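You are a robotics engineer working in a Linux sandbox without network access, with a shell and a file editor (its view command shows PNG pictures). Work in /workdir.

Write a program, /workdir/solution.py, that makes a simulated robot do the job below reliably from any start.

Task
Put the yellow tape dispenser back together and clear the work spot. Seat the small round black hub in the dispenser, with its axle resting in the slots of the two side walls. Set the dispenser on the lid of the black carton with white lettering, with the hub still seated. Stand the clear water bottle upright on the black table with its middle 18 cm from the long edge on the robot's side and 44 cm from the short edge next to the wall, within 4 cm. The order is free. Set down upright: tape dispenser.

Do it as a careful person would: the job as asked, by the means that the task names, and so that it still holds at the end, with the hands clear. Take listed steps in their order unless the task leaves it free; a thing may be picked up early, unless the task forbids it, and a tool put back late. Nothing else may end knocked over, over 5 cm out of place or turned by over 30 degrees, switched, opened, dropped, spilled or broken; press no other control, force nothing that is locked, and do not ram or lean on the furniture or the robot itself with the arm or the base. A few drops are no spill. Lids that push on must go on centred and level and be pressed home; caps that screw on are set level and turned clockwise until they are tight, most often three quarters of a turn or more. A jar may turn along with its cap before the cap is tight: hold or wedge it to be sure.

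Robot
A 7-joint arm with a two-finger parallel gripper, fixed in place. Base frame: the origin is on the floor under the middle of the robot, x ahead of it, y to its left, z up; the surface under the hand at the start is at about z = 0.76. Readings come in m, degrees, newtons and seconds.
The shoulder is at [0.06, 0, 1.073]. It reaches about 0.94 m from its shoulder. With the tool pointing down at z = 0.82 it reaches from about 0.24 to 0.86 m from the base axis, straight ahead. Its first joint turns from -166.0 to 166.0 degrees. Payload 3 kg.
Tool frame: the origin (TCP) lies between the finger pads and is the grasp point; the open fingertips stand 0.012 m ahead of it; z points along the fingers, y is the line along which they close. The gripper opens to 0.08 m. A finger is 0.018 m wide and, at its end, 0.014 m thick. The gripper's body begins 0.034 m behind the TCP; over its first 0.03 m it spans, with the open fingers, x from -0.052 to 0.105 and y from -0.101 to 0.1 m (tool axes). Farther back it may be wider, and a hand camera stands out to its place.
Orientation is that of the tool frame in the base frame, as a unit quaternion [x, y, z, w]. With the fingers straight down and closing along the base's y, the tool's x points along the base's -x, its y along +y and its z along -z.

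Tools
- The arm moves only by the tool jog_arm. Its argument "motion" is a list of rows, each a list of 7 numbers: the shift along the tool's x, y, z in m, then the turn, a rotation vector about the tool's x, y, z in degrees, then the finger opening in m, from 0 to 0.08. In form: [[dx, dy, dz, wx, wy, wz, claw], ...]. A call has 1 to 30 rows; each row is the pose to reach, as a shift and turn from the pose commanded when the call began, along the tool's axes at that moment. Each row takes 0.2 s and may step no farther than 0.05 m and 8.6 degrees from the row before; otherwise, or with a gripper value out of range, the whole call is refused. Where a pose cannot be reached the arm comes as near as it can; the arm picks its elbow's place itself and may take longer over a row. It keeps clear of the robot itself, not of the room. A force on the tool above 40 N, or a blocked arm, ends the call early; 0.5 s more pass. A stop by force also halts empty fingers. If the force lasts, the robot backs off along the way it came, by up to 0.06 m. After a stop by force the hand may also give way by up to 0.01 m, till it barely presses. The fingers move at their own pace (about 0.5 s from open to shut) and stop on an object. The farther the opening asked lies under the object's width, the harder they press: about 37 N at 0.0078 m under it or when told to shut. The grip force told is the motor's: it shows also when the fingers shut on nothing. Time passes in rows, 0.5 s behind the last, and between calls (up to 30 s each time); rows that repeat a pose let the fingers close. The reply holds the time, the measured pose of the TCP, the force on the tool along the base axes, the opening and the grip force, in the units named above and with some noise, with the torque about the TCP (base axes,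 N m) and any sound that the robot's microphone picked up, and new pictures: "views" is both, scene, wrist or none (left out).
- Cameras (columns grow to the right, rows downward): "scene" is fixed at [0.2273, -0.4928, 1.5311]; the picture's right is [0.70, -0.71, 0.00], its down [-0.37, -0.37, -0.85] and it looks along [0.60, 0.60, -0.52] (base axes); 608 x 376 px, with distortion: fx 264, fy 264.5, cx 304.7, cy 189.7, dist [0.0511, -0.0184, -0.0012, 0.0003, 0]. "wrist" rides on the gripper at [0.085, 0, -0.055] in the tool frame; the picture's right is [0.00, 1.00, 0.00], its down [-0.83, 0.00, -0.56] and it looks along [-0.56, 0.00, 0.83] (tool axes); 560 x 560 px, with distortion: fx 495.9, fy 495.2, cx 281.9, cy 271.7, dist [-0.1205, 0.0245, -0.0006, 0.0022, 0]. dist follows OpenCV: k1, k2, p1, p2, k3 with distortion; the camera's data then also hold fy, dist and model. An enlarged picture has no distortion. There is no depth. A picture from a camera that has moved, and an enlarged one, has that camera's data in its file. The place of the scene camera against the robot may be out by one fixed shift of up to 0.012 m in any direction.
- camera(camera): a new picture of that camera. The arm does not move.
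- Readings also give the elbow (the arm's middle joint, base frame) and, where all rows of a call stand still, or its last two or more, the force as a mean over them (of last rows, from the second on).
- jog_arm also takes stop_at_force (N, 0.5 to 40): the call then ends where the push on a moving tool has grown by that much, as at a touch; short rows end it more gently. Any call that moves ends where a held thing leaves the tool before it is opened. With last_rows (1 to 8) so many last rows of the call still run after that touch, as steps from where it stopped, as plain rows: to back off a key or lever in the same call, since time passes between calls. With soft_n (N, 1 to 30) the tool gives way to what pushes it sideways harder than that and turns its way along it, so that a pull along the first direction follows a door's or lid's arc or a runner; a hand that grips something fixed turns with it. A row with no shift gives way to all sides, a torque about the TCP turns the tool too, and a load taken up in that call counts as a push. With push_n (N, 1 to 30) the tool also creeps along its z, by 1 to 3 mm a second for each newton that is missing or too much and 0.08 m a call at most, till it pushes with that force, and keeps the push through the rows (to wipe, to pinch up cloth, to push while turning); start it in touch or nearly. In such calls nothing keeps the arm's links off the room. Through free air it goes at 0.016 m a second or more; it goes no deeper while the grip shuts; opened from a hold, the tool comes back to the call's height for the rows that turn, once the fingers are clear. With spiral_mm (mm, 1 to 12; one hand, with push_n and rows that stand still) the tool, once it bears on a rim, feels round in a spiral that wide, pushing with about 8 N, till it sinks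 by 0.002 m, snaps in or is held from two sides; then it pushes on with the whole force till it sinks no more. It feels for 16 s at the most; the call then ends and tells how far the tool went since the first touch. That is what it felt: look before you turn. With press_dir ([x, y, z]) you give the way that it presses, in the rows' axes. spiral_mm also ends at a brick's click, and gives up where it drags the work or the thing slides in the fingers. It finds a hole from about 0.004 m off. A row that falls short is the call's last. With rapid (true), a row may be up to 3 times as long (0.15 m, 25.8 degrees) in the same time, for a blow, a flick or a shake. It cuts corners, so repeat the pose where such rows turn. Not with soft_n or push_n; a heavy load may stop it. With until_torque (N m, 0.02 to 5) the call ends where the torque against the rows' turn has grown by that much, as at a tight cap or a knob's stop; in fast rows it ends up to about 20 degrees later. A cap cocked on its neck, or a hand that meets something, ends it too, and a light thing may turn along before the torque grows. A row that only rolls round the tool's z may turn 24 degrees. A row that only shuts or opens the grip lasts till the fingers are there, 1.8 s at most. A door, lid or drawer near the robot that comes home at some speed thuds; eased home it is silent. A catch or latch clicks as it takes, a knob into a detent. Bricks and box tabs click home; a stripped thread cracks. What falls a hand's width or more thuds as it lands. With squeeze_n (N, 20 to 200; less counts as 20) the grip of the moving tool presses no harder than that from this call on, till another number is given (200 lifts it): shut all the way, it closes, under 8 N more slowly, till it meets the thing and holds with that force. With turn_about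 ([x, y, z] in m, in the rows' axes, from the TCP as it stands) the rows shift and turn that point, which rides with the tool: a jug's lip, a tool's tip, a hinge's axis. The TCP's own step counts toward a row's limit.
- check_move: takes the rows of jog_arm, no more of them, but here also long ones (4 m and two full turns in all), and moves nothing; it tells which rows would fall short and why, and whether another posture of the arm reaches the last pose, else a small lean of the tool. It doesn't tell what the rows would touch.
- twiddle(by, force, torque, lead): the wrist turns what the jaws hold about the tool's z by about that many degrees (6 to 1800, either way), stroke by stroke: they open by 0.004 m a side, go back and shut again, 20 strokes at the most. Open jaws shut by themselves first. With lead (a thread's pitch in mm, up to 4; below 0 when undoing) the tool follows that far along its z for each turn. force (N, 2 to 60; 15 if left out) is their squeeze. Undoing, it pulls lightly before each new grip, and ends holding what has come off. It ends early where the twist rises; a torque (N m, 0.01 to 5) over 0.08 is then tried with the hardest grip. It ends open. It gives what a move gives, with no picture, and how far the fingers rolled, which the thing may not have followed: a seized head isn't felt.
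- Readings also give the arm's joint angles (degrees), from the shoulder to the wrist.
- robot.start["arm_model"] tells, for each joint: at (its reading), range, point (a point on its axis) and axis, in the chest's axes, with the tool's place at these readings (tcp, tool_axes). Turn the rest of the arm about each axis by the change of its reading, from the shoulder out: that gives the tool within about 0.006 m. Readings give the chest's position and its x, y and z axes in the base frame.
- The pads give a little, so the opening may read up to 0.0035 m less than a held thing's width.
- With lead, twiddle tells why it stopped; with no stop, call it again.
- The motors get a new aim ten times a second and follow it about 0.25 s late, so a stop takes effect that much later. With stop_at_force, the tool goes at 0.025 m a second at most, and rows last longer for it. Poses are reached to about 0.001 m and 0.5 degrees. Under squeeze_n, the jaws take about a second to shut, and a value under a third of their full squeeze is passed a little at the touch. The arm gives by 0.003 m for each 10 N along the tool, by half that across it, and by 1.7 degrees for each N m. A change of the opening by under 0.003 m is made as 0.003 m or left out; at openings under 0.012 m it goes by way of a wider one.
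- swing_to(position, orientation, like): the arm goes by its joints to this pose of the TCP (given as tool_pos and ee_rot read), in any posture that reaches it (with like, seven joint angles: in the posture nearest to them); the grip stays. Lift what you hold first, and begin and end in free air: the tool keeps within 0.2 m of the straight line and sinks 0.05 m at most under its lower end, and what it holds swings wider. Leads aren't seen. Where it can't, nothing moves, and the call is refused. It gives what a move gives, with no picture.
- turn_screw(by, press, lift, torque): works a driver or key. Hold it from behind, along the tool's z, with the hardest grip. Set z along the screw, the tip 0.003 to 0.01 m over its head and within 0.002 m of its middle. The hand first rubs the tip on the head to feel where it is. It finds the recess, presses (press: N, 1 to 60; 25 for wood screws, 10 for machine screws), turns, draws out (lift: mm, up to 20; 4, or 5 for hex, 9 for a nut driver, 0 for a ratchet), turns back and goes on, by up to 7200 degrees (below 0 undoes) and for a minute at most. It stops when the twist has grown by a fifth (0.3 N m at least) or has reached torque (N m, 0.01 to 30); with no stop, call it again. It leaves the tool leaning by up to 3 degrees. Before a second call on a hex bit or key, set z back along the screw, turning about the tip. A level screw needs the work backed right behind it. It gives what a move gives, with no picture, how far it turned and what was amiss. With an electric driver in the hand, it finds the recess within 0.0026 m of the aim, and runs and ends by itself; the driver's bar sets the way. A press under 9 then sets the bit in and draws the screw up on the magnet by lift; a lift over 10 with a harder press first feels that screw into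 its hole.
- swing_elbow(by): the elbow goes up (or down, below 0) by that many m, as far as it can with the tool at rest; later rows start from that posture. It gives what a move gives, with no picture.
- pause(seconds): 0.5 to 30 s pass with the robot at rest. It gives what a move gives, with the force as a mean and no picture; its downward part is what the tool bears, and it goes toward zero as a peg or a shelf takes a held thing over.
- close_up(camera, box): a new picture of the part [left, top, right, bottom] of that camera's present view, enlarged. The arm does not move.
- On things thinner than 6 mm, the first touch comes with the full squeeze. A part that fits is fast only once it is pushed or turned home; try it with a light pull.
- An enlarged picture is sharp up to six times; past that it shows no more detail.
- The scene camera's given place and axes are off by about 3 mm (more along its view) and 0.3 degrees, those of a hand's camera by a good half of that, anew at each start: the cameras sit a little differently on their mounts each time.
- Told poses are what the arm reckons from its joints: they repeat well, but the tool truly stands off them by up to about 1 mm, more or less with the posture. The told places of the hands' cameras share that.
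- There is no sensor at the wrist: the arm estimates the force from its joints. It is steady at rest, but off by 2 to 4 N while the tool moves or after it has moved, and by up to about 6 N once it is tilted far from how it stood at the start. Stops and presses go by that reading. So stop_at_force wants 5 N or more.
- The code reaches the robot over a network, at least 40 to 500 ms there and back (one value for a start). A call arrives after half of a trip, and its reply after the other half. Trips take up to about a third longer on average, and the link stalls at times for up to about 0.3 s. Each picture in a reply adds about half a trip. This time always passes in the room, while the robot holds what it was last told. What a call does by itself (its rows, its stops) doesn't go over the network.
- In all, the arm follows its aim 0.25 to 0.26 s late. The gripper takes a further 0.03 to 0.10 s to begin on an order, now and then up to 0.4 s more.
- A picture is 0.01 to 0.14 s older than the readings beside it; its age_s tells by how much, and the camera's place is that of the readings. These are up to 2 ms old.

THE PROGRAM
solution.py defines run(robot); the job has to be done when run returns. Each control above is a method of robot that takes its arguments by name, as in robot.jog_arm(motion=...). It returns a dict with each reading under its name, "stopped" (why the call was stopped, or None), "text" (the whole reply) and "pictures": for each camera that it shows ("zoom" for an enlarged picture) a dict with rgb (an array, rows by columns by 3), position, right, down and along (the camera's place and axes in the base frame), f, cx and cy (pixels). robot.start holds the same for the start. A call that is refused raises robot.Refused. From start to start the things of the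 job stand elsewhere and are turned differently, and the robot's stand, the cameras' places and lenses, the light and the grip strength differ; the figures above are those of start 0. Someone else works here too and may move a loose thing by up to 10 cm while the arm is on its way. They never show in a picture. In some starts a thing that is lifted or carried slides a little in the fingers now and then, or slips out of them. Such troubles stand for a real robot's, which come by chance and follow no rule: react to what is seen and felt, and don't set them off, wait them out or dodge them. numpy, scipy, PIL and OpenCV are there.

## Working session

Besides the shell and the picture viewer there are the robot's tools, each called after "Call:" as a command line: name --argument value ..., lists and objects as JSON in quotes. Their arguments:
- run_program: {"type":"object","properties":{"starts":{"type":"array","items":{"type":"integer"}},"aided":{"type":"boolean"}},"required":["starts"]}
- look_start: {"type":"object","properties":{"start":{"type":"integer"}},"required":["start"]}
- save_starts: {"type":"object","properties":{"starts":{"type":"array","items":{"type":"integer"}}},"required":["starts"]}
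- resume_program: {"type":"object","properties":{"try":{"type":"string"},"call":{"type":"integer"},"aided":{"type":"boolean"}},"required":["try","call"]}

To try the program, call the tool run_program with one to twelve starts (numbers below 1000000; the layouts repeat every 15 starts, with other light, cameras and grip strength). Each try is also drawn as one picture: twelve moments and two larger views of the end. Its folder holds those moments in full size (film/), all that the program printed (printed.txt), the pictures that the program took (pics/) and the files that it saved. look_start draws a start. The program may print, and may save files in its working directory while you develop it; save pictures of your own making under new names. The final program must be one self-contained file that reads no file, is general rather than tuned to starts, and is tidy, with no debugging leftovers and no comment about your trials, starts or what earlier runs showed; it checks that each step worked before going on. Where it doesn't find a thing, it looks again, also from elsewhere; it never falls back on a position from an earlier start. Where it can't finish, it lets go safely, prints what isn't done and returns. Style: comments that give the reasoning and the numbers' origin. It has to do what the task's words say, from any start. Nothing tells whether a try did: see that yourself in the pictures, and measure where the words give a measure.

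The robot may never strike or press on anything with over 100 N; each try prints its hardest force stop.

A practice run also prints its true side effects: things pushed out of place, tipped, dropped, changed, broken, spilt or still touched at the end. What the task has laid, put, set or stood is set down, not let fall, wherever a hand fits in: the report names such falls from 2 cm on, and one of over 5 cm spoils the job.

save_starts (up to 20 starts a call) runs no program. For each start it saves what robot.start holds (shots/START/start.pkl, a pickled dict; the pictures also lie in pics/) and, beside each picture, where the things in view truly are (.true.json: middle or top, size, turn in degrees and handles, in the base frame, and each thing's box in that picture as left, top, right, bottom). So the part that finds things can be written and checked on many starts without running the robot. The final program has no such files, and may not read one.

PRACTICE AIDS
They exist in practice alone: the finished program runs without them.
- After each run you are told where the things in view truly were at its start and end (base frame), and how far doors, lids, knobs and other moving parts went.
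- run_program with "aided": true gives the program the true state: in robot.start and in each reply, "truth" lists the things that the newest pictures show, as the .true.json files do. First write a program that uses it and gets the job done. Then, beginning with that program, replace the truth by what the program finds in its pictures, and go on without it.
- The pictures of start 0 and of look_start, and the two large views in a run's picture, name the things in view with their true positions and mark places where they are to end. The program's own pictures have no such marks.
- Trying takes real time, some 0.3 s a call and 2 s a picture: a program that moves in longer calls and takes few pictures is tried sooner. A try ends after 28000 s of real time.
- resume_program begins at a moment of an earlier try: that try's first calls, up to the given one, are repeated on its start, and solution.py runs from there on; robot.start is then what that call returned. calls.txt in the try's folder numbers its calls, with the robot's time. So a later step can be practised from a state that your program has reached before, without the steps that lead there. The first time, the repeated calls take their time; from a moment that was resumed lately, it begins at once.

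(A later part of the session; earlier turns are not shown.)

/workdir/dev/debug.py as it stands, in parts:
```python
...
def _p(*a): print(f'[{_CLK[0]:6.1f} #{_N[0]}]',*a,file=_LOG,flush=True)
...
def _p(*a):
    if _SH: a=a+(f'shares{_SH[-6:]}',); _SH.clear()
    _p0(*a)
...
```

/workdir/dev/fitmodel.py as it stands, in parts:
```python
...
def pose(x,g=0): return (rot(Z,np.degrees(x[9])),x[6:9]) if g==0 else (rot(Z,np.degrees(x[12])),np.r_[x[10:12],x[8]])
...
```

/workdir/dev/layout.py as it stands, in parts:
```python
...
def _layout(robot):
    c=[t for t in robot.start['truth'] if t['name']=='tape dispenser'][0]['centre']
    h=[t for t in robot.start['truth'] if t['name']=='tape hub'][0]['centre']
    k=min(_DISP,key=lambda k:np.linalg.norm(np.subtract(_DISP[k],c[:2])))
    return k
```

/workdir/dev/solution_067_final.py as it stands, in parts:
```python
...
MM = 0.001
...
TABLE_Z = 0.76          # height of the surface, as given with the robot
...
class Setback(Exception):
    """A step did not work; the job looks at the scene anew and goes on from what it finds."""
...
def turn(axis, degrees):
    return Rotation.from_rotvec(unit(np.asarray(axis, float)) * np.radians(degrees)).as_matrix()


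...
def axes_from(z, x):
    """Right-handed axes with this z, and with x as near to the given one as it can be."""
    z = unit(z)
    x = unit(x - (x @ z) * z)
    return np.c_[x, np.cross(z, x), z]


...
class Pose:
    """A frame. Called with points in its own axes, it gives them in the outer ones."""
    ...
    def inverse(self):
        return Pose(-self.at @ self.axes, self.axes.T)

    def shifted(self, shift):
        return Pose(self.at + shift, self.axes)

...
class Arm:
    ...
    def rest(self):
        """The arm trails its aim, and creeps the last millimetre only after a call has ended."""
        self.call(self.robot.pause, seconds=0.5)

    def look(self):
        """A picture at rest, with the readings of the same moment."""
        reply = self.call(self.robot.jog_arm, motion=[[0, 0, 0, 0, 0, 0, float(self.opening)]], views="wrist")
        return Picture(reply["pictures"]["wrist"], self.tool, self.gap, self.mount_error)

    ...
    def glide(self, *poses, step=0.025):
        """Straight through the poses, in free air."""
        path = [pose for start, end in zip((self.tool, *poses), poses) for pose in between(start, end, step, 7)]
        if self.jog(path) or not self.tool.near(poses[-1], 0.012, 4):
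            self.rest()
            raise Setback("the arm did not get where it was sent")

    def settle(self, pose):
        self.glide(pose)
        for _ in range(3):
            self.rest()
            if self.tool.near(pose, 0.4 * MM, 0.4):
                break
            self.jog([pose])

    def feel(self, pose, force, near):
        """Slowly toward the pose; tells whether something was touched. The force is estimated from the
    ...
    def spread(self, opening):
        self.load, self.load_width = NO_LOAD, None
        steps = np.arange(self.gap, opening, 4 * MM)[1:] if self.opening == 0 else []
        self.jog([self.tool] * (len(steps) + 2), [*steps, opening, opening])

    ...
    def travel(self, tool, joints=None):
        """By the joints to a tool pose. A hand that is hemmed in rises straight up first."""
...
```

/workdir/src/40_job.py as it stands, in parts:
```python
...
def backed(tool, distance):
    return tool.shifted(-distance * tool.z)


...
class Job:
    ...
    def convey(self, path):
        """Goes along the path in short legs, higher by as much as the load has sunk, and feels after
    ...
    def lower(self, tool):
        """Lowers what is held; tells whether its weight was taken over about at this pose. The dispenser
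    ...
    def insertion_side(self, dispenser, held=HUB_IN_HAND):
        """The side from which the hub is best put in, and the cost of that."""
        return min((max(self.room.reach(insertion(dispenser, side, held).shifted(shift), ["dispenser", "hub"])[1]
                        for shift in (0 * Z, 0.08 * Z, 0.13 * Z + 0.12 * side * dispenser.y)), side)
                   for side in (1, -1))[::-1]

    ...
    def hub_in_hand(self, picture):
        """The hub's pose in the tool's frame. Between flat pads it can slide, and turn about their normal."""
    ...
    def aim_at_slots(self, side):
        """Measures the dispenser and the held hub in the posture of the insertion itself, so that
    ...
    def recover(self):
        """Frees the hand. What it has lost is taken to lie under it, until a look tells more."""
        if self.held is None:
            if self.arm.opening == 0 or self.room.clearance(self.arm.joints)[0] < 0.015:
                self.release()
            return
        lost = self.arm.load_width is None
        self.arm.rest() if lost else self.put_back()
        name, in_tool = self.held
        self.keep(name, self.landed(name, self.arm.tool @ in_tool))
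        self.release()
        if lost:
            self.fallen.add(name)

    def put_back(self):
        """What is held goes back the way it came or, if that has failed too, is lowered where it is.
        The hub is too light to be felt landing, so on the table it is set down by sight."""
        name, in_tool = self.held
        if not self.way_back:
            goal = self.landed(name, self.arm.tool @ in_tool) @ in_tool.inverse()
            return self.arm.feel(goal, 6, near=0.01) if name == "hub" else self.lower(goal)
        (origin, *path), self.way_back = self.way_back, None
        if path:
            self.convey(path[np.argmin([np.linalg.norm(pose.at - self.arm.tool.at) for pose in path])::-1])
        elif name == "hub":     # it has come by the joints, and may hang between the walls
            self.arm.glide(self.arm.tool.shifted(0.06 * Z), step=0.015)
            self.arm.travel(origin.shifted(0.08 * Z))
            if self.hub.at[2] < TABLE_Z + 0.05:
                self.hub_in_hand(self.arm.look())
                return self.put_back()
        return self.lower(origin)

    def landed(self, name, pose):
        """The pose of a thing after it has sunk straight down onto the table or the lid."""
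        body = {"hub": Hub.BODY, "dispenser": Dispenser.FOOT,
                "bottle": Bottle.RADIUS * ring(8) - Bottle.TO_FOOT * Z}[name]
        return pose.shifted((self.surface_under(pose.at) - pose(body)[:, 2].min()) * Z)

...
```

```bash
cd /workdir; cat src/30_arm.py; cat dev/inject.py dev/mk.sh dev/layout.py
```

```text
# ---------------------------------------------------------------- the arm's reach and room

# Links and joint ranges, from robot.start["arm_model"]. The joints turn about z, y, z, y, z, y, z.
SHOULDER = np.array([0.06, 0, 1.073])
UPPER_ARM, FOREARM, HAND = np.array([[0.0825, 0, 0.316], [-0.0825, 0, 0.384], [-0.088, 0, 0.207]])
LOWEST, HIGHEST = np.array([[-164, -99, -164, 6, -164, -33, -209], [164, 99, 164, 174, 164, 179, 119]])
LONGEST_SPAN = 0.714    # shoulder to wrist, 5 mm short of the straight arm
FOLDED = np.array([-20, 0, 95, 0, 117])     # joints 2 to 6 with the hand high above the table
CAMERA = Pose([0.085, 0, -0.055], axes_from(np.array([-0.564, 0, 0.826]), Y))
OPEN = 0.08
# Balls (x, y, z, radius) that cover fingers, body, camera and flange, in the tool frame.
HAND_BALLS = MM * np.array(
    [(0, y, 0, 13) for y in (-47, 47)] + [(0, y, -22, 15) for y in (-54, 54)]
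    + [(0, y, -64, 34) for y in (-74, -37, 0, 37, 74)] + [(0, y, -92, 36) for y in (-60, 60)]
    + [(-40, 0, -58, 26), (90, 0, -62, 30), (0, 0, -125, 55), (0, 0, -175, 58), (0, 0, -225, 62)])
NO_LOAD = np.zeros((0, 4))


def joint_turns(axis, degrees):
    cos, sin = np.cos(np.radians(degrees)), np.sin(np.radians(degrees))
    i, j = (axis + 1) % 3, (axis + 2) % 3
    turns = np.zeros(np.shape(degrees) + (3, 3))
    turns[..., axis, axis], turns[..., i, i], turns[..., j, j] = 1, cos, cos
    turns[..., j, i], turns[..., i, j] = sin, -sin
    return turns


def forward(joints):
    """Elbow, wrist, tool point and tool axes for one set of joint angles or many."""
    j1, j2, j3, j4, j5, j6, j7 = np.transpose(joints)
    upper = joint_turns(2, j1) @ joint_turns(1, j2) @ joint_turns(2, j3)
    fore = upper @ joint_turns(1, j4)
    hand = fore @ joint_turns(2, j5) @ joint_turns(1, j6)
    elbow = SHOULDER + upper @ UPPER_ARM
    wrist = elbow + fore @ FOREARM
    return elbow, wrist, wrist + hand @ HAND, hand @ joint_turns(2, j7)


def postures(tool):
    """All sets of joint angles that give this tool pose. With the last joint chosen, the wrist's
    place is fixed; its distance gives the elbow's angle, and the rest follows in closed form."""
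    j7 = np.arange(LOWEST[6] + 5, HIGHEST[6] - 4, 1.5)
    hand = tool.axes @ joint_turns(2, -j7)
    to_wrist = tool.at - hand @ HAND - SHOULDER
    span = np.linalg.norm(to_wrist, axis=1)
    a, b = np.linalg.norm(UPPER_ARM), np.linalg.norm(FOREARM)
    j4 = np.degrees(np.arccos(np.clip((span ** 2 - a * a - b * b) / (2 * a * b), -1, 1))
                    + np.arctan2(UPPER_ARM[0], UPPER_ARM[2]) - np.arctan2(FOREARM[0], FOREARM[2]))
    in_fore = joint_turns(1, -j4) @ UPPER_ARM + FOREARM
    in_hand = np.einsum("nji,nj->ni", hand, to_wrist)
    sine = -in_hand[:, 1] / in_fore[:, 0]
    possible = (span < LONGEST_SPAN) & (span > 0.22) & (np.abs(sine) < 1)
    j7, j4, hand, in_fore, in_hand, sine = (v[possible] for v in (j7, j4, hand, in_fore, in_hand, sine))
    found = []
    for j5 in (np.arcsin(sine), np.copysign(np.pi, sine) - np.arcsin(sine)):
        j6 = np.arctan2(in_fore[:, 0] * np.cos(j5), in_fore[:, 2]) - np.arctan2(in_hand[:, 0], in_hand[:, 2])
        j5, j6 = np.degrees(j5), (np.degrees(j6) + 90) % 360 - 90
        upper = hand @ joint_turns(1, -j6) @ joint_turns(2, -j5) @ joint_turns(1, -j4)
        for side in (1, -1):
            shoulder = np.degrees([np.arctan2(side * upper[:, 1, 2], side * upper[:, 0, 2]),
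                                   side * np.arccos(np.clip(upper[:, 2, 2], -1, 1)),
                                   np.arctan2(side * upper[:, 2, 1], -side * upper[:, 2, 0])])
            found.append(np.c_[shoulder.T, j4, j5, j6, j7])
    found = np.vstack(found)
    # Leaning far back, the upper arm would meet the camera pole on the stand.
    return found[((found > LOWEST + 4) & (found < HIGHEST - 4)).all(1) & (found[:, 1] > -50)]


def within_span(tool):
    """A quick test that rules out most poses beyond the arm's reach."""
    return np.linalg.norm(tool(-HAND[2] * Z) - SHOULDER) < LONGEST_SPAN + abs(HAND[0])


def strain(joints):
    """How awkward postures are: twisted, near a joint's stop, stretched or with the wrist folded over."""
    room = np.minimum(joints - LOWEST, HIGHEST - joints)
    return ((joints[:, 2] / 60) ** 2 + (joints[:, 4] / 90) ** 2 + (np.clip(20 - room, 0, None) ** 2).sum(1) / 200
            + (np.clip(55 - joints[:, 3], 0, None) / 18) ** 2 + np.clip(15 - joints[:, 5], 0, None) / 15)


class Room:
    """What the arm keeps clear of: upright blocks with rounded corners, by name."""

    def __init__(self):
        self.blocks = {}
        self.put("table", Pose(TABLE_Z * Z), half=(9, 9))

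    def put(self, name, top, half=(0, 0), radius=0.0):
        self.blocks[name] = top, np.array(half), radius

    def distance(self, points, skip=()):
        least = np.full(points.shape[:-1], np.inf)
        for name, (top, half, radius) in self.blocks.items():
            if name not in skip:
                local = top.local(points)
                out = np.abs(local[..., :2]) - half
                side = np.linalg.norm(np.maximum(out, 0), axis=-1) + np.minimum(out.max(-1), 0) - radius
                least = np.minimum(least, np.hypot(np.maximum(side, 0), np.maximum(local[..., 2], 0))
                                   + np.minimum(np.maximum(side, local[..., 2]), 0))
        return least

    def clearance(self, joints, skip=(), load=NO_LOAD):
        """The least gap between the room and the arm with its load, for each posture."""
        elbow, wrist, tool, axes = forward(np.atleast_2d(joints))
        balls = np.vstack([HAND_BALLS, load])
        hand = tool[:, None] + balls[:, :3] @ axes.swapaxes(1, 2)
        forearm = elbow[:, None] + np.linspace(0, 1, 6)[:, None] * (wrist - elbow)[:, None]
        return np.minimum((self.distance(hand, skip) - balls[:, 3]).min(1),
                          (self.distance(forearm, skip) - (0.10, 0.10, 0.085, 0.085, 0.09, 0.085)).min(1))

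    def reach(self, tool, skip=(), load=NO_LOAD, near=None):
        """The easiest clear posture for a tool pose and its cost; (None, inf) if there is none."""
        joints = postures(tool)
        cost = strain(joints) + (0 if near is None else (((joints - near) / 25) ** 2).sum(1))
        best = np.argsort(cost)[:60]
        gap = self.clearance(joints[best], skip, load)
        cost = np.where(gap > 0, cost[best] + np.clip(0.025 - gap, 0, None) * 60, np.inf)
        if not np.isfinite(cost).any():
            return None, np.inf
        return joints[best[cost.argmin()]], cost.min()

    def follow(self, path, skip, joints):
        """The worst cost along a path of tool poses that the arm takes without changing posture."""
        worst = 0
        for tool in path:
            before = joints
            joints, _ = self.reach(tool, skip, near=before)
            if joints is not None and abs(joints[1]) < 6:
                # With the upper arm upright, joints 1 and 3 share an axis and only their sum counts.
                joints = joints + (joints[2] - before[2]) * np.array([1, 0, -1, 0, 0, 0, 0])
            if joints is None or np.abs(joints - before).max() > 40:
                return np.inf
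            worst = max(worst, strain(joints[None])[0])
        return worst

    def route(self, start, end, load):
        """Postures that lead from start to end, folded as far as it takes to keep 3 cm of room, or
        as much as there is at the ends. None if even the best way would touch something."""
        ends = np.array([start, end])
        folded = np.c_[ends[:, 0], [FOLDED] * 2, ends[:, 6]]
        wanted = min(0.03, *self.clearance(ends, load=load) - 3 * MM)
        best = (min(wanted, 0), None)
        for shares in sorted(grid(*[(0, 0.3, 0.6, 1)] * 2).reshape(-1, 2), key=sum):
            route = [start, *(ends + shares[:, None] * (folded - ends)), end]
            gap = self.clearance(np.vstack([np.linspace(a, b, 25) for a, b in zip(route, route[1:])]), load=load).min()
            if gap >= wanted:
                return route
            if gap > best[0]:
                best = gap, route
        return best[1]


def between(start, end, metres, degrees):
    """Poses on the straight way to the end, no farther apart than this."""
    twist = start.twist_to(end)
    count = int(np.ceil(max(np.linalg.norm(twist[:3]) / metres, np.degrees(np.linalg.norm(twist[3:])) / degrees, 1)))
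    return [start.twisted(twist * k / count) for k in range(1, count + 1)]


def view_of(target, azimuth, tilt, distance):
    """The tool pose that makes the camera look at the target, tilted so far from straight down."""
    sight = np.sin(np.radians(tilt)) * heading(azimuth) - np.cos(np.radians(tilt)) * Z
    return Pose(target - distance * sight, axes_from(sight, heading(azimuth + 90))) @ CAMERA.inverse()


class Arm:
    """The robot's calls, in terms of poses in the base frame."""

    def __init__(self, robot, room):
        self.robot, self.room = robot, room
        self.opening, self.mount_error = OPEN, np.zeros(6)
        self.load, self.load_width = NO_LOAD, None
        self.setbacks = 0
        self.note(robot.start)

    def note(self, reply):
        self.tool = Pose(reply["tool_pos"], Rotation.from_quat(reply["ee_rot"]).as_matrix())
        self.joints, self.gap = np.array(reply["joint angles"], float), reply["finger_gap"]
        self.force = np.array(reply["ft_force"], float)
        if self.load_width and (self.gap < 0.6 * self.load_width or "left the tool" in (reply.get("stopped") or "")):
            self.load, self.load_width = NO_LOAD, None
            raise Setback("what was held has slipped out of the fingers")
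        return reply

    def call(self, control, **arguments):
        try:
            return self.note(control(**arguments))
        except self.robot.Refused as refusal:
            raise Setback(f"a move was refused: {refusal}") from None

    def rest(self):
        """The arm trails its aim, and creeps the last millimetre only after a call has ended."""
        self.call(self.robot.pause, seconds=0.5)

    def look(self):
        """A picture at rest, with the readings of the same moment."""
        reply = self.call(self.robot.jog_arm, motion=[[0, 0, 0, 0, 0, 0, float(self.opening)]], views="wrist")
        return Picture(reply["pictures"]["wrist"], self.tool, self.gap, self.mount_error)

    def jog(self, poses, openings=None, **options):
        """One row for each pose; tells whether the motion was stopped."""
        openings = [self.opening] * len(poses) if openings is None else openings
        for first in range(0, len(poses), 30):
            rows = []
            for pose, self.opening in zip(poses[first:first + 30], openings[first:]):
                step = self.tool.inverse() @ pose
                rows.append([*step.at.tolist(), *Rotation.from_matrix(step.axes).as_rotvec(degrees=True).tolist(),
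                             float(self.opening)])
            if self.call(self.robot.jog_arm, motion=rows, **options)["stopped"]:
                return True
        return False

    def glide(self, *poses, step=0.025):
        """Straight through the poses, in free air."""
        path = [pose for start, end in zip((self.tool, *poses), poses) for pose in between(start, end, step, 7)]
        if self.jog(path) or not self.tool.near(poses[-1], 0.012, 4):
            self.rest()
            raise Setback("the arm did not get where it was sent")

    def settle(self, pose):
        self.glide(pose)
        for _ in range(3):
            self.rest()
            if self.tool.near(pose, 0.4 * MM, 0.4):
                break
            self.jog([pose])

    def feel(self, pose, force, near):
        """Slowly toward the pose; tells whether something was touched. The force is estimated from the
        joints and can stop the arm for nothing, so a stop farther off than near has to happen twice."""
        for _ in range(4):
            before = self.tool
            touched = self.jog(between(self.tool, pose, 3 * MM, 2), stop_at_force=force)
            self.rest()
            if not touched or self.tool.near(pose, near, 5) or self.tool.near(before, 1.5 * MM, 5):
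                break
        return touched

    def spread(self, opening):
        self.load, self.load_width = NO_LOAD, None
        steps = np.arange(self.gap, opening, 4 * MM)[1:] if self.opening == 0 else []
        self.jog([self.tool] * (len(steps) + 2), [*steps, opening, opening])

    def clasp(self, squeeze, narrowest, widest):
        """Shuts the fingers, and checks by the gap that they hold what they were meant to."""
        self.jog([self.tool] * 6, [0] * 6, squeeze_n=squeeze)
        self.rest()
        if not narrowest < self.gap < widest:
            raise Setback(f"the fingers closed to {self.gap / MM:.0f} mm")
        self.load_width = self.gap

    def swing(self, joints):
        """In short legs, so that the robot's own path stays the one that was checked."""
        start = self.joints
        legs = int(np.ceil(np.abs((joints - start) / (50, 35, 50, 40, 70, 50, 110)).max()))
        for leg in range(1, legs + 1):
            aim = start + (joints - start) * leg / legs
            _, _, at, axes = forward(aim)
            stopped = self.call(self.robot.swing_to, position=at.tolist(), like=aim.tolist(),
                                orientation=Rotation.from_matrix(axes).as_quat().tolist())["stopped"]
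            if stopped:
                raise Setback(f"a swing was stopped: {stopped}")

    def travel(self, tool, joints=None):
        """By the joints to a tool pose. A hand that is hemmed in rises straight up first."""
        if joints is None:
            joints, _ = self.room.reach(tool, load=self.load)
        if joints is None:
            raise Setback("no clear posture reaches the pose")
        route = self.room.route(self.joints, joints, self.load)
        if route is None:
            self.glide(self.tool.shifted(0.1 * Z))
            route = self.room.route(self.joints, joints, self.load)
        if route is None:
            raise Setback("no clear way leads to the pose")
        for before, aim in zip(route, route[1:]):
            if np.abs(aim - before).max() > 0.5:
                self.swing(aim)

    def view(self, target, distance, azimuth=None, tilt=25):
        """A picture of the target from as near to the wished place as the arm comes easily."""
        azimuth = bearing(target - SHOULDER) if azimuth is None else azimuth
        azimuth += (0, 20, -20)[self.setbacks % 3]      # what one view has missed, another may show
        best = (np.inf, None, None)
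        changes = [(abs(a) / 15 + abs(t) / 10 + (d - 1) * 8, a, t, d)
                   for a in (0, 20, -20, 45, -45, 75, -75) for t in (0, 12, 24, -12) for d in (1, 1.2, 1.5, 2)]
        for change, a, t, d in sorted(changes):
            if change < best[0]:
                tool = view_of(target, azimuth + a, tilt + t, distance * d)
                joints, cost = self.room.reach(tool, load=self.load)
                if cost + change < best[0]:
                    best = cost + change, tool, joints
        if best[1] is None:
            raise Setback("the camera can't be brought to look there")
        self.travel(*best[1:])
        return self.look()

_DISP={0:(.795,-.095),1:(.843,.099),2:(.948,-.049),3:(.648,-.637),4:(.891,-.069),5:(.876,.024),6:(.873,.135),7:(.894,.193),8:(.85,.151),9:(.909,-.08),10:(.896,.192),11:(.521,-.618),12:(.898,-.059),13:(.843,.169),14:(.877,.022)}
def _layout(robot):
    c=[t for t in robot.start['truth'] if t['name']=='tape dispenser'][0]['centre']
    h=[t for t in robot.start['truth'] if t['name']=='tape hub'][0]['centre']
    k=min(_DISP,key=lambda k:np.linalg.norm(np.subtract(_DISP[k],c[:2])))
    return k
def hub_trouble(job,tilt,drop,shift=(0,0,0)):
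    take=job.take_hub; done=[]
    def take_hub(grip):
        take(grip)
        if done: return
        done.append(1); arm=job.arm; at=job.way_back[0].at+shift
        if tilt is None: arm.glide(arm.tool.shifted((drop-0.08)*Z))
        else:
            best=None
            for az in range(0,360,20):
                axle=heading(az); hub=Pose(np.r_[at[:2],TABLE_Z+0.0375+drop],turn(np.cross(axle,Z),tilt)@axes_from(axle,np.cross(axle,Z)))
                tool=hub@Pose(HUB_IN_HAND.at,axes_from(HUB_IN_HAND.z,Y)).inverse(); c=job.room.reach(tool)[1]
                if best is None or c<best[0]: best=c,tool
            arm.travel(best[1].shifted(0.08*Z)); arm.glide(best[1],step=0.01)
        arm.rest(); _p('INJECT hub',tilt,drop); arm.load,arm.load_width=NO_LOAD,None; arm.jog([arm.tool]*4,[0.08]*4); arm.rest()
        if drop<0.03: arm.glide(backed(arm.tool,0.07))
        raise Setback('injected')
    job.take_hub=take_hub
def bottle_trouble(job,tilt,az,share):
    convey=job.convey; done=[]
    def c(path):
        if done or job.held[0]!='bottle': return convey(path)
        done.append(1); arm=job.arm; convey(path[:max(1,int(len(path)*share))])
        cap=arm.tool@job.held[1]; foot=Pose(cap(-Bottle.TO_FOOT*Z))
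        tool=foot.shifted(-0.015*Z*(tilt>0))@Pose(np.zeros(3),turn(np.cross(Z,heading(az)),tilt))@foot.inverse()@arm.tool
        arm.glide(tool); arm.rest(); _p('INJECT bottle',tilt,az); arm.load,arm.load_width=NO_LOAD,None; arm.jog([arm.tool]*4,[0.08]*4); arm.rest(); arm.glide(backed(arm.tool,0.07))
        raise Setback('injected')
    job.convey=c
def run(robot):
    job=Job(robot); k=_layout(robot); _p('layout',k)
    H={0:(0,0.002),1:(-25,0.004),2:(25,0.004),4:(None,0.06),6:(None,0.14),7:(0,0.05),8:(-15,0.03),9:(0,0.002)}
    B={0:(25,-90,1),1:(25,0,1),2:(25,-135,0.5),4:(0,0,0.5),6:(25,180,0.6),7:(25,-60,0.4),8:(25,45,0.9),9:(25,-100,0.1)}
    hub_trouble(job,*H[k]); bottle_trouble(job,*B[k]); job.run()
#!/bin/bash
# dev/mk.sh < snippet : debug build plus an own run()
cd /workdir; cat src/*.py dev/debug.py - > solution.py; python3 -m py_compile solution.py
_DISP={0:(.795,-.095),1:(.843,.099),2:(.948,-.049),3:(.648,-.637),4:(.891,-.069),5:(.876,.024),6:(.873,.135),7:(.894,.193),8:(.85,.151),9:(.909,-.08),10:(.896,.192),11:(.521,-.618),12:(.898,-.059),13:(.843,.169),14:(.877,.022)}
def _layout(robot):
    c=[t for t in robot.start['truth'] if t['name']=='tape dispenser'][0]['centre']
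    h=[t for t in robot.start['truth'] if t['name']=='tape hub'][0]['centre']
    k=min(_DISP,key=lambda k:np.linalg.norm(np.subtract(_DISP[k],c[:2])))
    return k
```

```bash
cd /workdir; python3 - <<'EOF'
p='src/40_job.py'; s=open(p).read()
s=s.replace("""        self.arm.rest() if lost else self.put_back()
""","""        if lost:
            self.arm.rest()
        else:
            self.put_back()
""")
old=s[s.index("    def put_back(self):"):s.index("    def landed(self, name, pose):")]
new='''    def put_back(self):
        """What is held goes back the way it came or, if that has failed too, is lowered where it is.
        The hub is too light to be felt landing, so on the table it is set down by sight."""
        name, in_tool = self.held
        if self.way_back:
            (origin, *path), self.way_back = self.way_back, None
            if path:
                self.convey(path[np.argmin([np.linalg.norm(pose.at - self.arm.tool.at) for pose in path])::-1])
            elif name == "hub":     # it has come by the joints, and may hang between the walls
                self.arm.glide(self.arm.tool.shifted(0.06 * Z), step=0.015)
                self.arm.travel(origin.shifted(0.08 * Z))
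            if name != "hub" or self.hub.at[2] > TABLE_Z + 0.05:
                self.lower(origin)
                return
            in_tool = self.hub_in_hand(self.arm.look())
        goal = self.landed(name, self.arm.tool @ in_tool) @ in_tool.inverse()
        if name == "hub":
            self.arm.feel(goal, 6, near=0.01)
        else:
            self.lower(goal)

'''
s=s.replace(old,new)
open(p,'w').write(s)
EOF
cat > dev/inject5.py <<'EOF'
def putback_trouble(job, when):
    seat=job.seat_hub; done=[]
    def s():
        if done: return seat()
        done.append(1)
        if when==1:
            side,_=job.insertion_side(job.dispenser, job.held[1]); seated=job.aim_at_slots(side)
            job.arm.settle(seated.shifted(0.05*Z))
        _p('INJECT putback',when)
        raise Setback('injected')
    job.seat_hub=s
def well_trouble(job):
    # after the dispenser is at the work spot: shut fingers inside the well, as after a slip
    take=job.take_hub; done=[]
    def t(hub,held):
        if done: return take(hub,held)
        done.append(1); arm=job.arm
        grip=Pose(MM*np.array([4,0,75]),turn(Y,-10)@axes_from(-Z,-X))
        tool=job.dispenser@grip
        arm.spread(0); arm.travel(backed(tool,0.1)); arm.feel(tool,8,near=0.01)
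        job.held=('dispenser',arm.tool.inverse()@job.dispenser); arm.load_width=None
        _p('INJECT well',arm.gap)
        raise Setback('injected')
    job.take_hub=t
def run(robot):
    job=Job(robot); k=_layout(robot); _p('layout',k)
    if k in (0,4): putback_trouble(job,0)
    if k in (1,3): putback_trouble(job,1)
    if k in (5,6): well_trouble(job)
    job.run()
EOF
cat dev/layout.py dev/inject5.py | dev/mk.sh
```

```text
(no output)
```

Call:
run_program --starts '[0,1,3,4,5,6]' --aided true

```text
start 0: the program ran to its end; ended at 274 s after 176 calls; force stops 0; side effects: none; picture: runs/071_start0/film.png
truly, at the start (base frame, m): tape hub middle [0.565, -0.065, 0.781], turned 120.0 degrees; tape dispenser middle [0.795, -0.095, 0.811], turned 171.0 degrees; water bottle middle [0.722, 0.361, 0.878], turned 38.0 degrees; black work table top [0.61, -0.187, 0.76], turned 90.0 degrees
truly, at the end (base frame, m): tape hub middle [0.742, 0.491, 1.107], turned 1.0 degrees; dispenser hub seat top [0.741, 0.49, 1.07], turned -90.0 degrees; tape dispenser middle [0.708, 0.49, 1.085], turned -90.0 degrees; water bottle middle [0.4, 0.199, 0.878], turned 38.0 degrees; black work table top [0.61, -0.187, 0.76], turned 90.0 degrees; bottle cap middle [0.4, 0.199, 0.991], turned 38.0 degrees; bucket lid middle [0.406, 0.453, 1.038], turned 90.0 degrees
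truly, parts that move: carton lid turns from 0 (shut) to 115 (open) degrees: -0 at the start, -0 to -0 on the way, -0 at the end
Setback: injected

start 1: the program ran to its end; ended at 421 s after 237 calls; force stops 0; side effects: none; picture: runs/071_start1/film.png
truly, at the start (base frame, m): tape hub middle [0.565, -0.115, 0.781], turned 120.0 degrees; dispenser hub seat top [0.876, 0.103, 0.796], turned -83.0 degrees; tape dispenser middle [0.843, 0.099, 0.811], turned -83.0 degrees; carton top top [0.719, 0.498, 1.034], turned 90.0 degrees; water bottle middle [0.722, 0.311, 0.878], turned 38.0 degrees; black work table top [0.61, -0.237, 0.76], turned 90.0 degrees; bucket lid middle [0.406, 0.403, 1.038], turned 90.0 degrees; red bucket middle [0.406, 0.403, 0.888], turned 90.0 degrees
truly, at the end (base frame, m): tape hub middle [0.73, 0.521, 1.107], turned 45.0 degrees; tape dispenser middle [0.708, 0.497, 1.085], turned -45.0 degrees; water bottle middle [0.4, 0.149, 0.878], turned 53.0 degrees; black work table top [0.61, -0.237, 0.76], turned 90.0 degrees; bottle cap middle [0.4, 0.149, 0.991], turned 53.0 degrees; bucket lid middle [0.406, 0.403, 1.038], turned 90.0 degrees
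truly, parts that move: carton lid turns from 0 (shut) to 115 (open) degrees: -0 at the start, -0 to -0 on the way, -0 at the end
Setback: injected

start 3: the program crashed; ended at 1305 s after 651 calls; force stops 0; side effects: hub does not stay where it was left; picture: runs/071_start3/film.png
truly, at the start (base frame, m): tape hub middle [0.354, -0.445, 0.781], turned 75.0 degrees; dispenser hub seat top [0.676, -0.62, 0.796], turned -58.0 degrees; tape dispenser middle [0.648, -0.637, 0.811], turned -58.0 degrees; carton top top [0.896, -0.121, 1.034], turned 45.0 degrees; water bottle middle [0.765, -0.255, 0.878], turned -7.0 degrees; black work table top [0.299, -0.564, 0.76], turned 45.0 degrees
truly, at the end (base frame, m): tape dispenser middle [0.184, -0.589, 0.811], turned -168.0 degrees; carton top top [0.896, -0.121, 1.034], turned 45.0 degrees; water bottle middle [0.765, -0.255, 0.878], turned -7.0 degrees; black work table top [0.299, -0.564, 0.76], turned 45.0 degrees; bucket lid middle [0.607, 0.033, 1.038], turned 45.0 degrees; red bucket middle [0.607, 0.033, 0.888], turned 45.0 degrees
truly, parts that move: carton lid turns from 0 (shut) to 115 (open) degrees: -0 at the start, -0 to -0 on the way, -0 at the end; glaze pail handle turns from 0 (shut) to 236 (open) degrees: -0 at the start, -0 to -0 on the way, -0 at the end
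Setback: injected
Setback: the hub is not to be seen
Setback: the hub is not to be seen
Setback: the hub is not to be seen
Setback: the hand has no room to take the hub
call cap

start 4: the program ran to its end; ended at 933 s after 499 calls; force stops 0; side effects: hub on the floor; hub does not stay where it was left; picture: runs/071_start4/film.png
truly, at the start (base frame, m): tape hub middle [0.615, -0.065, 0.781], turned 120.0 degrees; dispenser hub seat top [0.921, -0.083, 0.796], turned -114.0 degrees; tape dispenser middle [0.891, -0.069, 0.811], turned -114.0 degrees; carton top top [0.769, 0.548, 1.034], turned 90.0 degrees; water bottle middle [0.772, 0.361, 0.878], turned 38.0 degrees; black work table top [0.66, -0.187, 0.76], turned 90.0 degrees; bucket lid middle [0.456, 0.453, 1.038], turned 90.0 degrees
truly, at the end (base frame, m): dispenser hub seat top [0.63, -0.278, 0.796], turned -116.0 degrees; tape dispenser middle [0.6, -0.264, 0.811], turned -116.0 degrees; carton top top [0.769, 0.548, 1.034], turned 90.0 degrees; water bottle middle [0.449, 0.202, 0.878], turned 39.0 degrees; black work table top [0.66, -0.187, 0.76], turned 90.0 degrees; bottle cap middle [0.449, 0.202, 0.991], turned 39.0 degrees; bucket lid middle [0.456, 0.453, 1.038], turned 90.0 degrees
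truly, parts that move: carton lid turns from 0 (shut) to 115 (open) degrees: -0 at the start, -0 to -0 on the way, -0 at the end; spray bottle trigger turns from 0 (shut) to 20 (open) degrees: -0 at the start, -0 to -0 on the way, -0 at the end
Setback: injected
Setback: the fingers closed to 0 mm
Setback: the fingers closed to 0 mm
Setback: the hub is not to be seen
Setback: the hand has no room to take the hub
Setback: the camera can't be brought to look there
Setback: the camera can't be brought to look there
Setback: the camera can't be brought to look there
Setback: the camera can't be brought to look there
Not done: the dispenser does not stand on the lid with its hub seated.

start 5: the program ran to its end; ended at 327 s after 162 calls; force stops 0; side effects: none; picture: runs/071_start5/film.png
truly, at the start (base frame, m): tape hub middle [0.565, -0.015, 0.781], turned 120.0 degrees; dispenser hub seat top [0.885, 0.056, 0.796], turned -16.0 degrees; tape dispenser middle [0.876, 0.024, 0.811], turned -16.0 degrees; carton top top [0.719, 0.598, 1.034], turned 90.0 degrees; water bottle middle [0.722, 0.411, 0.878], turned 38.0 degrees; black work table top [0.61, -0.137, 0.76], turned 90.0 degrees; bucket lid middle [0.406, 0.503, 1.038], turned 90.0 degrees
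truly, at the end (base frame, m): tape hub middle [0.743, 0.539, 1.107], turned 180.0 degrees; dispenser hub seat top [0.744, 0.539, 1.07], turned -90.0 degrees; tape dispenser middle [0.711, 0.539, 1.085], turned -90.0 degrees; water bottle middle [0.407, 0.253, 0.878], turned 53.0 degrees; black work table top [0.61, -0.137, 0.76], turned 90.0 degrees; bottle cap middle [0.407, 0.253, 0.991], turned 53.0 degrees; bucket lid middle [0.406, 0.503, 1.038], turned 90.0 degrees
truly, parts that move: carton lid turns from 0 (shut) to 115 (open) degrees: -0 at the start, -0 to -0 on the way, -0 at the end
Setback: no clear posture reaches the pose

start 6: the program ran to its end; ended at 406 s after 208 calls; force stops 0; side effects: none; picture: runs/071_start6/film.png
truly, at the start (base frame, m): tape hub middle [0.565, -0.165, 0.781], turned 120.0 degrees; dispenser hub seat top [0.873, 0.102, 0.796], turned -180.0 degrees; tape dispenser middle [0.873, 0.135, 0.811], turned -180.0 degrees; carton top top [0.719, 0.448, 1.034], turned 90.0 degrees; water bottle middle [0.722, 0.261, 0.878], turned 38.0 degrees; bucket lid middle [0.406, 0.353, 1.038], turned 90.0 degrees
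truly, at the end (base frame, m): tape hub middle [0.752, 0.447, 1.107], turned 0.0 degrees; dispenser hub seat top [0.753, 0.446, 1.07], turned -90.0 degrees; tape dispenser middle [0.719, 0.446, 1.085], turned -90.0 degrees; carton top top [0.719, 0.448, 1.034], turned 90.0 degrees; water bottle middle [0.399, 0.103, 0.878], turned 53.0 degrees; bottle cap middle [0.399, 0.103, 0.991], turned 53.0 degrees; bucket lid middle [0.406, 0.353, 1.038], turned 90.0 degrees
truly, parts that move: carton lid turns from 0 (shut) to 115 (open) degrees: -0 at the start, -0 to -0 on the way, -0 at the end
Setback: injected
```

```bash
cd /workdir; for s in 0 4 3; do echo == $s; grep -n -A28 INJECT runs/071_start$s/log.txt | cut -c1-220; done; ls runs/071_start4 runs/071_start4/pics | head -80
```

```text
== 0
17:[  85.3 #53] INJECT putback 0
18-[  85.3 #53] !! SETBACK injected
19-[  85.3 #53] > recover
20-[  88.8 #56]   hub_in_hand [-0.3  0.3  5.6] az89.8 zt121.7@-0   shares[0.97, 0.97, 0.97, 0.95, 0.8, 0.79]
21-[  96.2 #58]   feel False  | q[-24  29   5 129  73  48  39] gap 0.0742 F[-4.3 -4.  -0.6] z 0.7873
22-[  97.4 #59]    (moved tape hub [ 0.565 -0.065  0.783] -> [0.645 0.053 0.781] 110.0 13 )
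23-[  99.9 #61]   recover None  
24-[ 103.1 #63]   find_dispenser [795.3 -95.5 760.4] az81.1 zt0.0@-178 | true [0.795, -0.095, 0.811] 171.0 0  shares[0.91, 0.91, 0.31, 0.49, 0.29]
25-[ 114.9 #70]   find_hub_in_dispenser None | true [0.644, 0.054, 0.781] 110.0 13  shares[0.03, 0.0, 0.15, 0.17, 0.22, 0.18]
26-[ 117.8 #72]   find_hub [643.8  53.2 781.2] az-0.0 zt12.9@35 | true [0.644, 0.054, 0.781] 110.0 13  shares[0.39, 0.43, 0.42, 0.44, 0.42, 0.39]
27-[ 117.8 #72] > take_hub
28-[ 123.5 #76]   refit_hub [644.2  53.2 781.3] az-20.0 zt12.6@35 ([0.644, 0.054, 0.781], 13) shares[0.97]
29-[ 125.4 #78]   refit_hub [644.3  53.2 781.5] az-20.0 zt12.6@35 ([0.644, 0.054, 0.781], 13) shares[0.96]
30-[ 134.0 #84]   feel False  | q[-15  37  11 116  68  45  49] gap 0.0782 F[-2.4 -3.9  0.3] z 0.7853
31-[ 134.0 #84]   approach [644.3  53.2 781.5] az-20.0 zt12.6@35  
32-[ 137.2 #86]   clasp None  | q[-15  37  11 116  68  45  49] gap 0.0736 F[-2.5 -3.9  0.4] z 0.7853
33-[ 139.2 #87]   take_hub None  
34-[ 139.2 #87] > seat_hub
35-[ 143.8 #89]   hub_in_hand [-0.7 -0.3  5.9] az90.1 zt121.7@0   shares[0.95, 0.93, 0.94, 0.88, 0.83, 0.82]
36-[ 143.8 #89]   refit Dispenser [794.5 -95.1 760.3] az81.1 zt0.0@141 shares[0.94]
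37-[ 146.8 #91]   hub_in_hand [-1.2 -0.6  5.9] az90.1 zt122.2@0   shares[0.96, 0.96, 0.97, 0.97, 0.89, 0.74]
38-[ 146.8 #91]   refit Dispenser [795.2 -95.4 760.3] az81.0 zt0.0@137 shares[1.0]
39-[ 146.8 #91]   aim_at_slots [ 786.4 -127.1  837.4] az171.2 zt147.8@-9 | true [0.795, -0.095, 0.811] 171.0 0  shares[0.95]
40-[ 158.8 #99]    stopped: stopped in row 20: the force on the tool changed by as much as was asked; the commanded pose now lies on the r [-3.9, -0.7, 0.0] 0.0736
41-[ 160.0 #100]   feel True  | q[-11  43   1 104   3   0  -4] gap 0.0736 F[-4.  -0.7 -0.8] z 0.8388
42-[ 163.7 #103]   seat_hub None  
43-[ 167.8 #106]   find_dispenser [794.3 -95.6 760.3] az80.5 zt0.0@153 | true [0.794, -0.095, 0.811] 170.0 0  shares[0.84, 0.19, 0.12, 0.84, 0.16]
44-[ 170.8 #108]   find_hub_in_dispenser [-34.   -0.1  73.9] az90.0 zt90.4@90 | true [0.789, -0.128, 0.833] -99.0 90  shares[0.34, 0.32, 0.38, 0.41, 0.31, 0.33]
45-[ 176.7 #111]   find_lid [ 719.4  545.7 1034.1] az0.1 zt0.0@111 | true [0.719, 0.548, 1.034] 90.0 None  shares[0.98, 0.25, 0.98, 0.98, 0.98, 0.98]
== 4
28:[ 147.2 #95] INJECT putback 0
29-[ 147.2 #95] !! SETBACK injected
30-[ 147.2 #95] > recover
31-[ 150.6 #98]   hub_in_hand [-0.3  0.8  6. ] az90.2 zt121.8@0   shares[0.96, 0.96, 0.95, 0.89, 0.87, 0.65]
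32-[ 157.8 #100]   feel False  | q[  10   31   -9  128 -116   39  -36] gap 0.0737 F[ 0.  -1.5  1.1] z 0.7872
33-[ 159.0 #101]    (moved tape hub [ 0.614 -0.065  0.783] -> [ 0.682 -0.1    0.766] 39.0 0 )
34-[ 161.4 #103]   recover None  
35-[ 167.3 #107]   find_dispenser [ 598.7 -264.4  760. ] az154.2 zt0.0@-85 | true [0.6, -0.264, 0.811] -116.0 0  shares[1.0, 0.5, 1.0, 0.32, 0.08]
36-[ 192.6 #119]   find_hub_in_dispenser None | true [0.664, -0.129, 0.766] 39.0 0  shares[0.25, 0.1, 0.15, 0.1, 0.1, 0.17]
37-[ 195.8 #121]   find_hub [ 663.8 -129.7  766. ] az-0.0 zt0.2@176 | true [0.664, -0.129, 0.767] 39.0 0  shares[0.65, 0.59, 0.51, 0.55, 0.56, 0.61]
38-[ 195.8 #121] > take_hub
39-[ 202.1 #126]   refit_hub [ 661.9 -129.3  766.6] az130.0 zt0.4@32 ([0.662, -0.129, 0.767], 0) shares[0.96]
40-[ 204.0 #128]   refit_hub [ 661.9 -129.3  766.9] az130.0 zt0.2@34 ([0.662, -0.129, 0.767], 0) shares[0.94]
41-[ 211.3 #133]    (moved tape hub [ 0.663 -0.128  0.767] -> [ 0.571 -0.165  0.798] -108.0 139 )
42-[ 212.4 #134]    (moved tape hub [ 0.571 -0.165  0.798] -> [ 0.606 -0.153  0.766] -100.0 180 )
43-[ 212.4 #134]   feel False  | q[  2  57  -6  75 -24  84 -33] gap 0.08 F[ 2.3 -0.6  0.7] z 0.7784
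44-[ 212.4 #134]   approach [ 661.9 -129.3  766.9] az130.0 zt0.2@34  
45-[ 215.7 #136] !! SETBACK the fingers closed to 0 mm
46-[ 215.7 #136] > recover
47-[ 224.1 #140]   recover None  
48-[ 228.3 #143]   find_dispenser [ 598.6 -264.6  759.9] az154.2 zt0.0@72 | true [0.6, -0.264, 0.811] -116.0 0  shares[1.0, 0.5, 1.0, 0.26, 0.08]
49-[ 255.5 #156]   find_hub_in_dispenser None | true [0.606, -0.157, 0.767] -100.0 180  shares[0.21, 0.2, 0.12, 0.11, 0.13, 0.23]
50-[ 259.5 #158]   find_hub [ 604.5 -158.9  766. ] az0.0 zt0.3@-41 | true [0.605, -0.158, 0.767] -100.0 180  shares[0.57, 0.6, 0.55, 0.56, 0.49, 0.5]
51-[ 259.5 #158] > take_hub
52-[ 264.8 #162]   refit_hub [ 605.  -158.9  766.8] az110.0 zt0.5@39 ([0.605, -0.158, 0.767], 180) shares[0.66]
53-[ 266.8 #164]   refit_hub [ 604.5 -158.9  767. ] az110.0 zt0.4@40 ([0.605, -0.159, 0.767], 180) shares[0.65]
54-[ 277.1 #172]    (moved tape hub [ 0.606 -0.16   0.766] -> [-0.233 -1.092  0.046] 59.0 93 )
55-[ 278.2 #173]    (moved tape hub [-0.233 -1.092  0.046] -> [-1.463 -2.486  0.037] 47.0 90 )
56-[ 278.2 #173]   feel False  | q[ -7  53  -3  82 -18  86 -21] gap 0.08 F[-0.4  2.6  1.9] z 0.7781
== 3
34:[ 171.6 #108] INJECT putback 1
35-[ 171.6 #108] !! SETBACK injected
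36-[ 171.6 #108] > recover
37-[ 181.1 #113]   hub_in_hand [-0.5  0.3  6. ] az89.6 zt121.6@-0   shares[0.96, 0.96, 0.96, 0.96, 0.8, 0.8]
38-[ 188.4 #115]   feel False  | q[-51  27  -6 132 136  30  19] gap 0.0739 F[-0.8  0.3  1. ] z 0.7879
39-[ 189.6 #116]    (moved tape hub [ 0.354 -0.446  0.783] -> [ 0.763 -0.706  0.748] 55.0 72 )
40-[ 191.0 #117]    (moved tape hub [ 0.763 -0.706  0.748] -> [ 0.923 -0.874  0.009] 61.0 180 )
41-[ 192.1 #118]    (moved tape hub [ 0.923 -0.874  0.009] -> [ 0.923 -0.874 -0.019] 61.0 180 )
42-[ 192.1 #118]   recover None  
43-[ 194.4 #119]    (moved tape hub [ 0.923 -0.874 -0.019] -> [ 0.923 -0.874 -0.143] 61.0 180 )
44-[ 196.8 #120]    (moved tape hub [ 0.923 -0.874 -0.143] -> [ 0.923 -0.874 -0.286] 61.0 180 )
45-[ 197.6 #121]    (moved tape hub [ 0.923 -0.874 -0.286] -> [ 0.923 -0.874 -0.337] 61.0 180 )
46-[ 197.6 #121]   find_dispenser [ 183.9 -588.5  760.2] az101.6 zt0.0@-155 | true [0.184, -0.589, 0.811] -168.0 0  shares[1.0, 0.45, 1.0, 0.49, 0.08]
47-[ 201.1 #122]    (moved tape hub [ 0.923 -0.874 -0.337] -> [ 0.923 -0.874 -0.544] 61.0 180 )
48-[ 201.9 #123]    (moved tape hub [ 0.923 -0.874 -0.544] -> [ 0.923 -0.874 -0.596] 61.0 180 )
49-[ 205.4 #124]    (moved tape hub [ 0.923 -0.874 -0.596] -> [ 0.923 -0.874 -0.807] 61.0 180 ) shares[0.02, 0.15, 0.09, 0.06, 0.05, 0.08]
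50-[ 208.8 #125]    (moved tape hub [ 0.923 -0.874 -0.807] -> [ 0.923 -0.874 -1.01 ] 61.0 180 )
51-[ 209.6 #126]    (moved tape hub [ 0.923 -0.874 -1.01 ] -> [ 0.923 -0.874 -1.059] 61.0 180 )
52-[ 212.5 #127]    (moved tape hub [ 0.923 -0.874 -1.059] -> [ 0.923 -0.874 -1.235] 61.0 180 ) shares[0.11, 0.07, 0.08, 0.2, 0.3, 0.2]
53-[ 215.2 #128]    (moved tape hub [ 0.923 -0.874 -1.235] -> [ 0.923 -0.874 -1.4  ] 61.0 180 )
54-[ 217.9 #129]    (moved tape hub [ 0.923 -0.874 -1.4  ] -> [ 0.923 -0.873 -1.563] 61.0 180 )
55-[ 218.8 #130]    (moved tape hub [ 0.923 -0.873 -1.563] -> [ 0.923 -0.873 -1.615] 61.0 180 )
56-[ 220.8 #131]    (moved tape hub [ 0.923 -0.873 -1.615] -> [ 0.923 -0.873 -1.736] 61.0 180 ) shares[0.03, 0.13, 0.03, 0.03, 0.03, 0.13]
57-[ 222.6 #132]    (moved tape hub [ 0.923 -0.873 -1.736] -> [ 0.923 -0.873 -1.848] 61.0 180 )
58-[ 223.4 #133]    (moved tape hub [ 0.923 -0.873 -1.848] -> [ 0.923 -0.873 -1.899] 61.0 180 )
59-[ 223.4 #133]   find_hub_in_dispenser None | true [0.923, -0.873, -1.899] 61.0 180  shares[0.09, 0.07, 0.0, 0.0, 0.0, 0.0]
60-[ 225.9 #134]    (moved tape hub [ 0.923 -0.873 -1.899] -> [ 0.923 -0.873 -2.046] 61.0 180 )
61-[ 226.7 #135]    (moved tape hub [ 0.923 -0.873 -2.046] -> [ 0.923 -0.873 -2.096] 61.0 180 )
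62-[ 228.7 #136]    (moved tape hub [ 0.923 -0.873 -2.096] -> [ 0.923 -0.873 -2.219] 61.0 180 ) shares[0.01, 0.01, 0.01, 0.01, 0.02, 0.01]
runs/071_start4:
calls.txt
film
film.png
log.txt
pics
printed.txt
solution.py
trace.txt

runs/071_start4/pics:
000_scene.json
000_scene.png
000_wrist.json
000_wrist.png
003_wrist.json
003_wrist.png
006_wrist.json
006_wrist.png
008_wrist.json
008_wrist.png
011_wrist.json
011_wrist.png
013_wrist.json
013_wrist.png
018_wrist.json
018_wrist.png
022_wrist.json
022_wrist.png
025_wrist.json
025_wrist.png
028_wrist.json
028_wrist.png
033_wrist.json
033_wrist.png
035_wrist.json
035_wrist.png
038_wrist.json
038_wrist.png
040_wrist.json
040_wrist.png
043_wrist.json
043_wrist.png
047_wrist.json
047_wrist.png
050_wrist.json
050_wrist.png
057_wrist.json
057_wrist.png
059_wrist.json
059_wrist.png
091_wrist.json
091_wrist.png
094_wrist.json
094_wrist.png
101_wrist.json
101_wrist.png
103_wrist.json
103_wrist.png
121_wrist.json
121_wrist.png
132_wrist.json
132_wrist.png
134_wrist.json
134_wrist.png
138_wrist.json
138_wrist.png
142_wrist.json
142_wrist.png
146_wrist.json
146_wrist.png
148_wrist.json
148_wrist.png
154_wrist.json
154_wrist.png
156_wrist.json
156_wrist.png
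173_wrist.json
173_wrist.png
176_wrist.json
```

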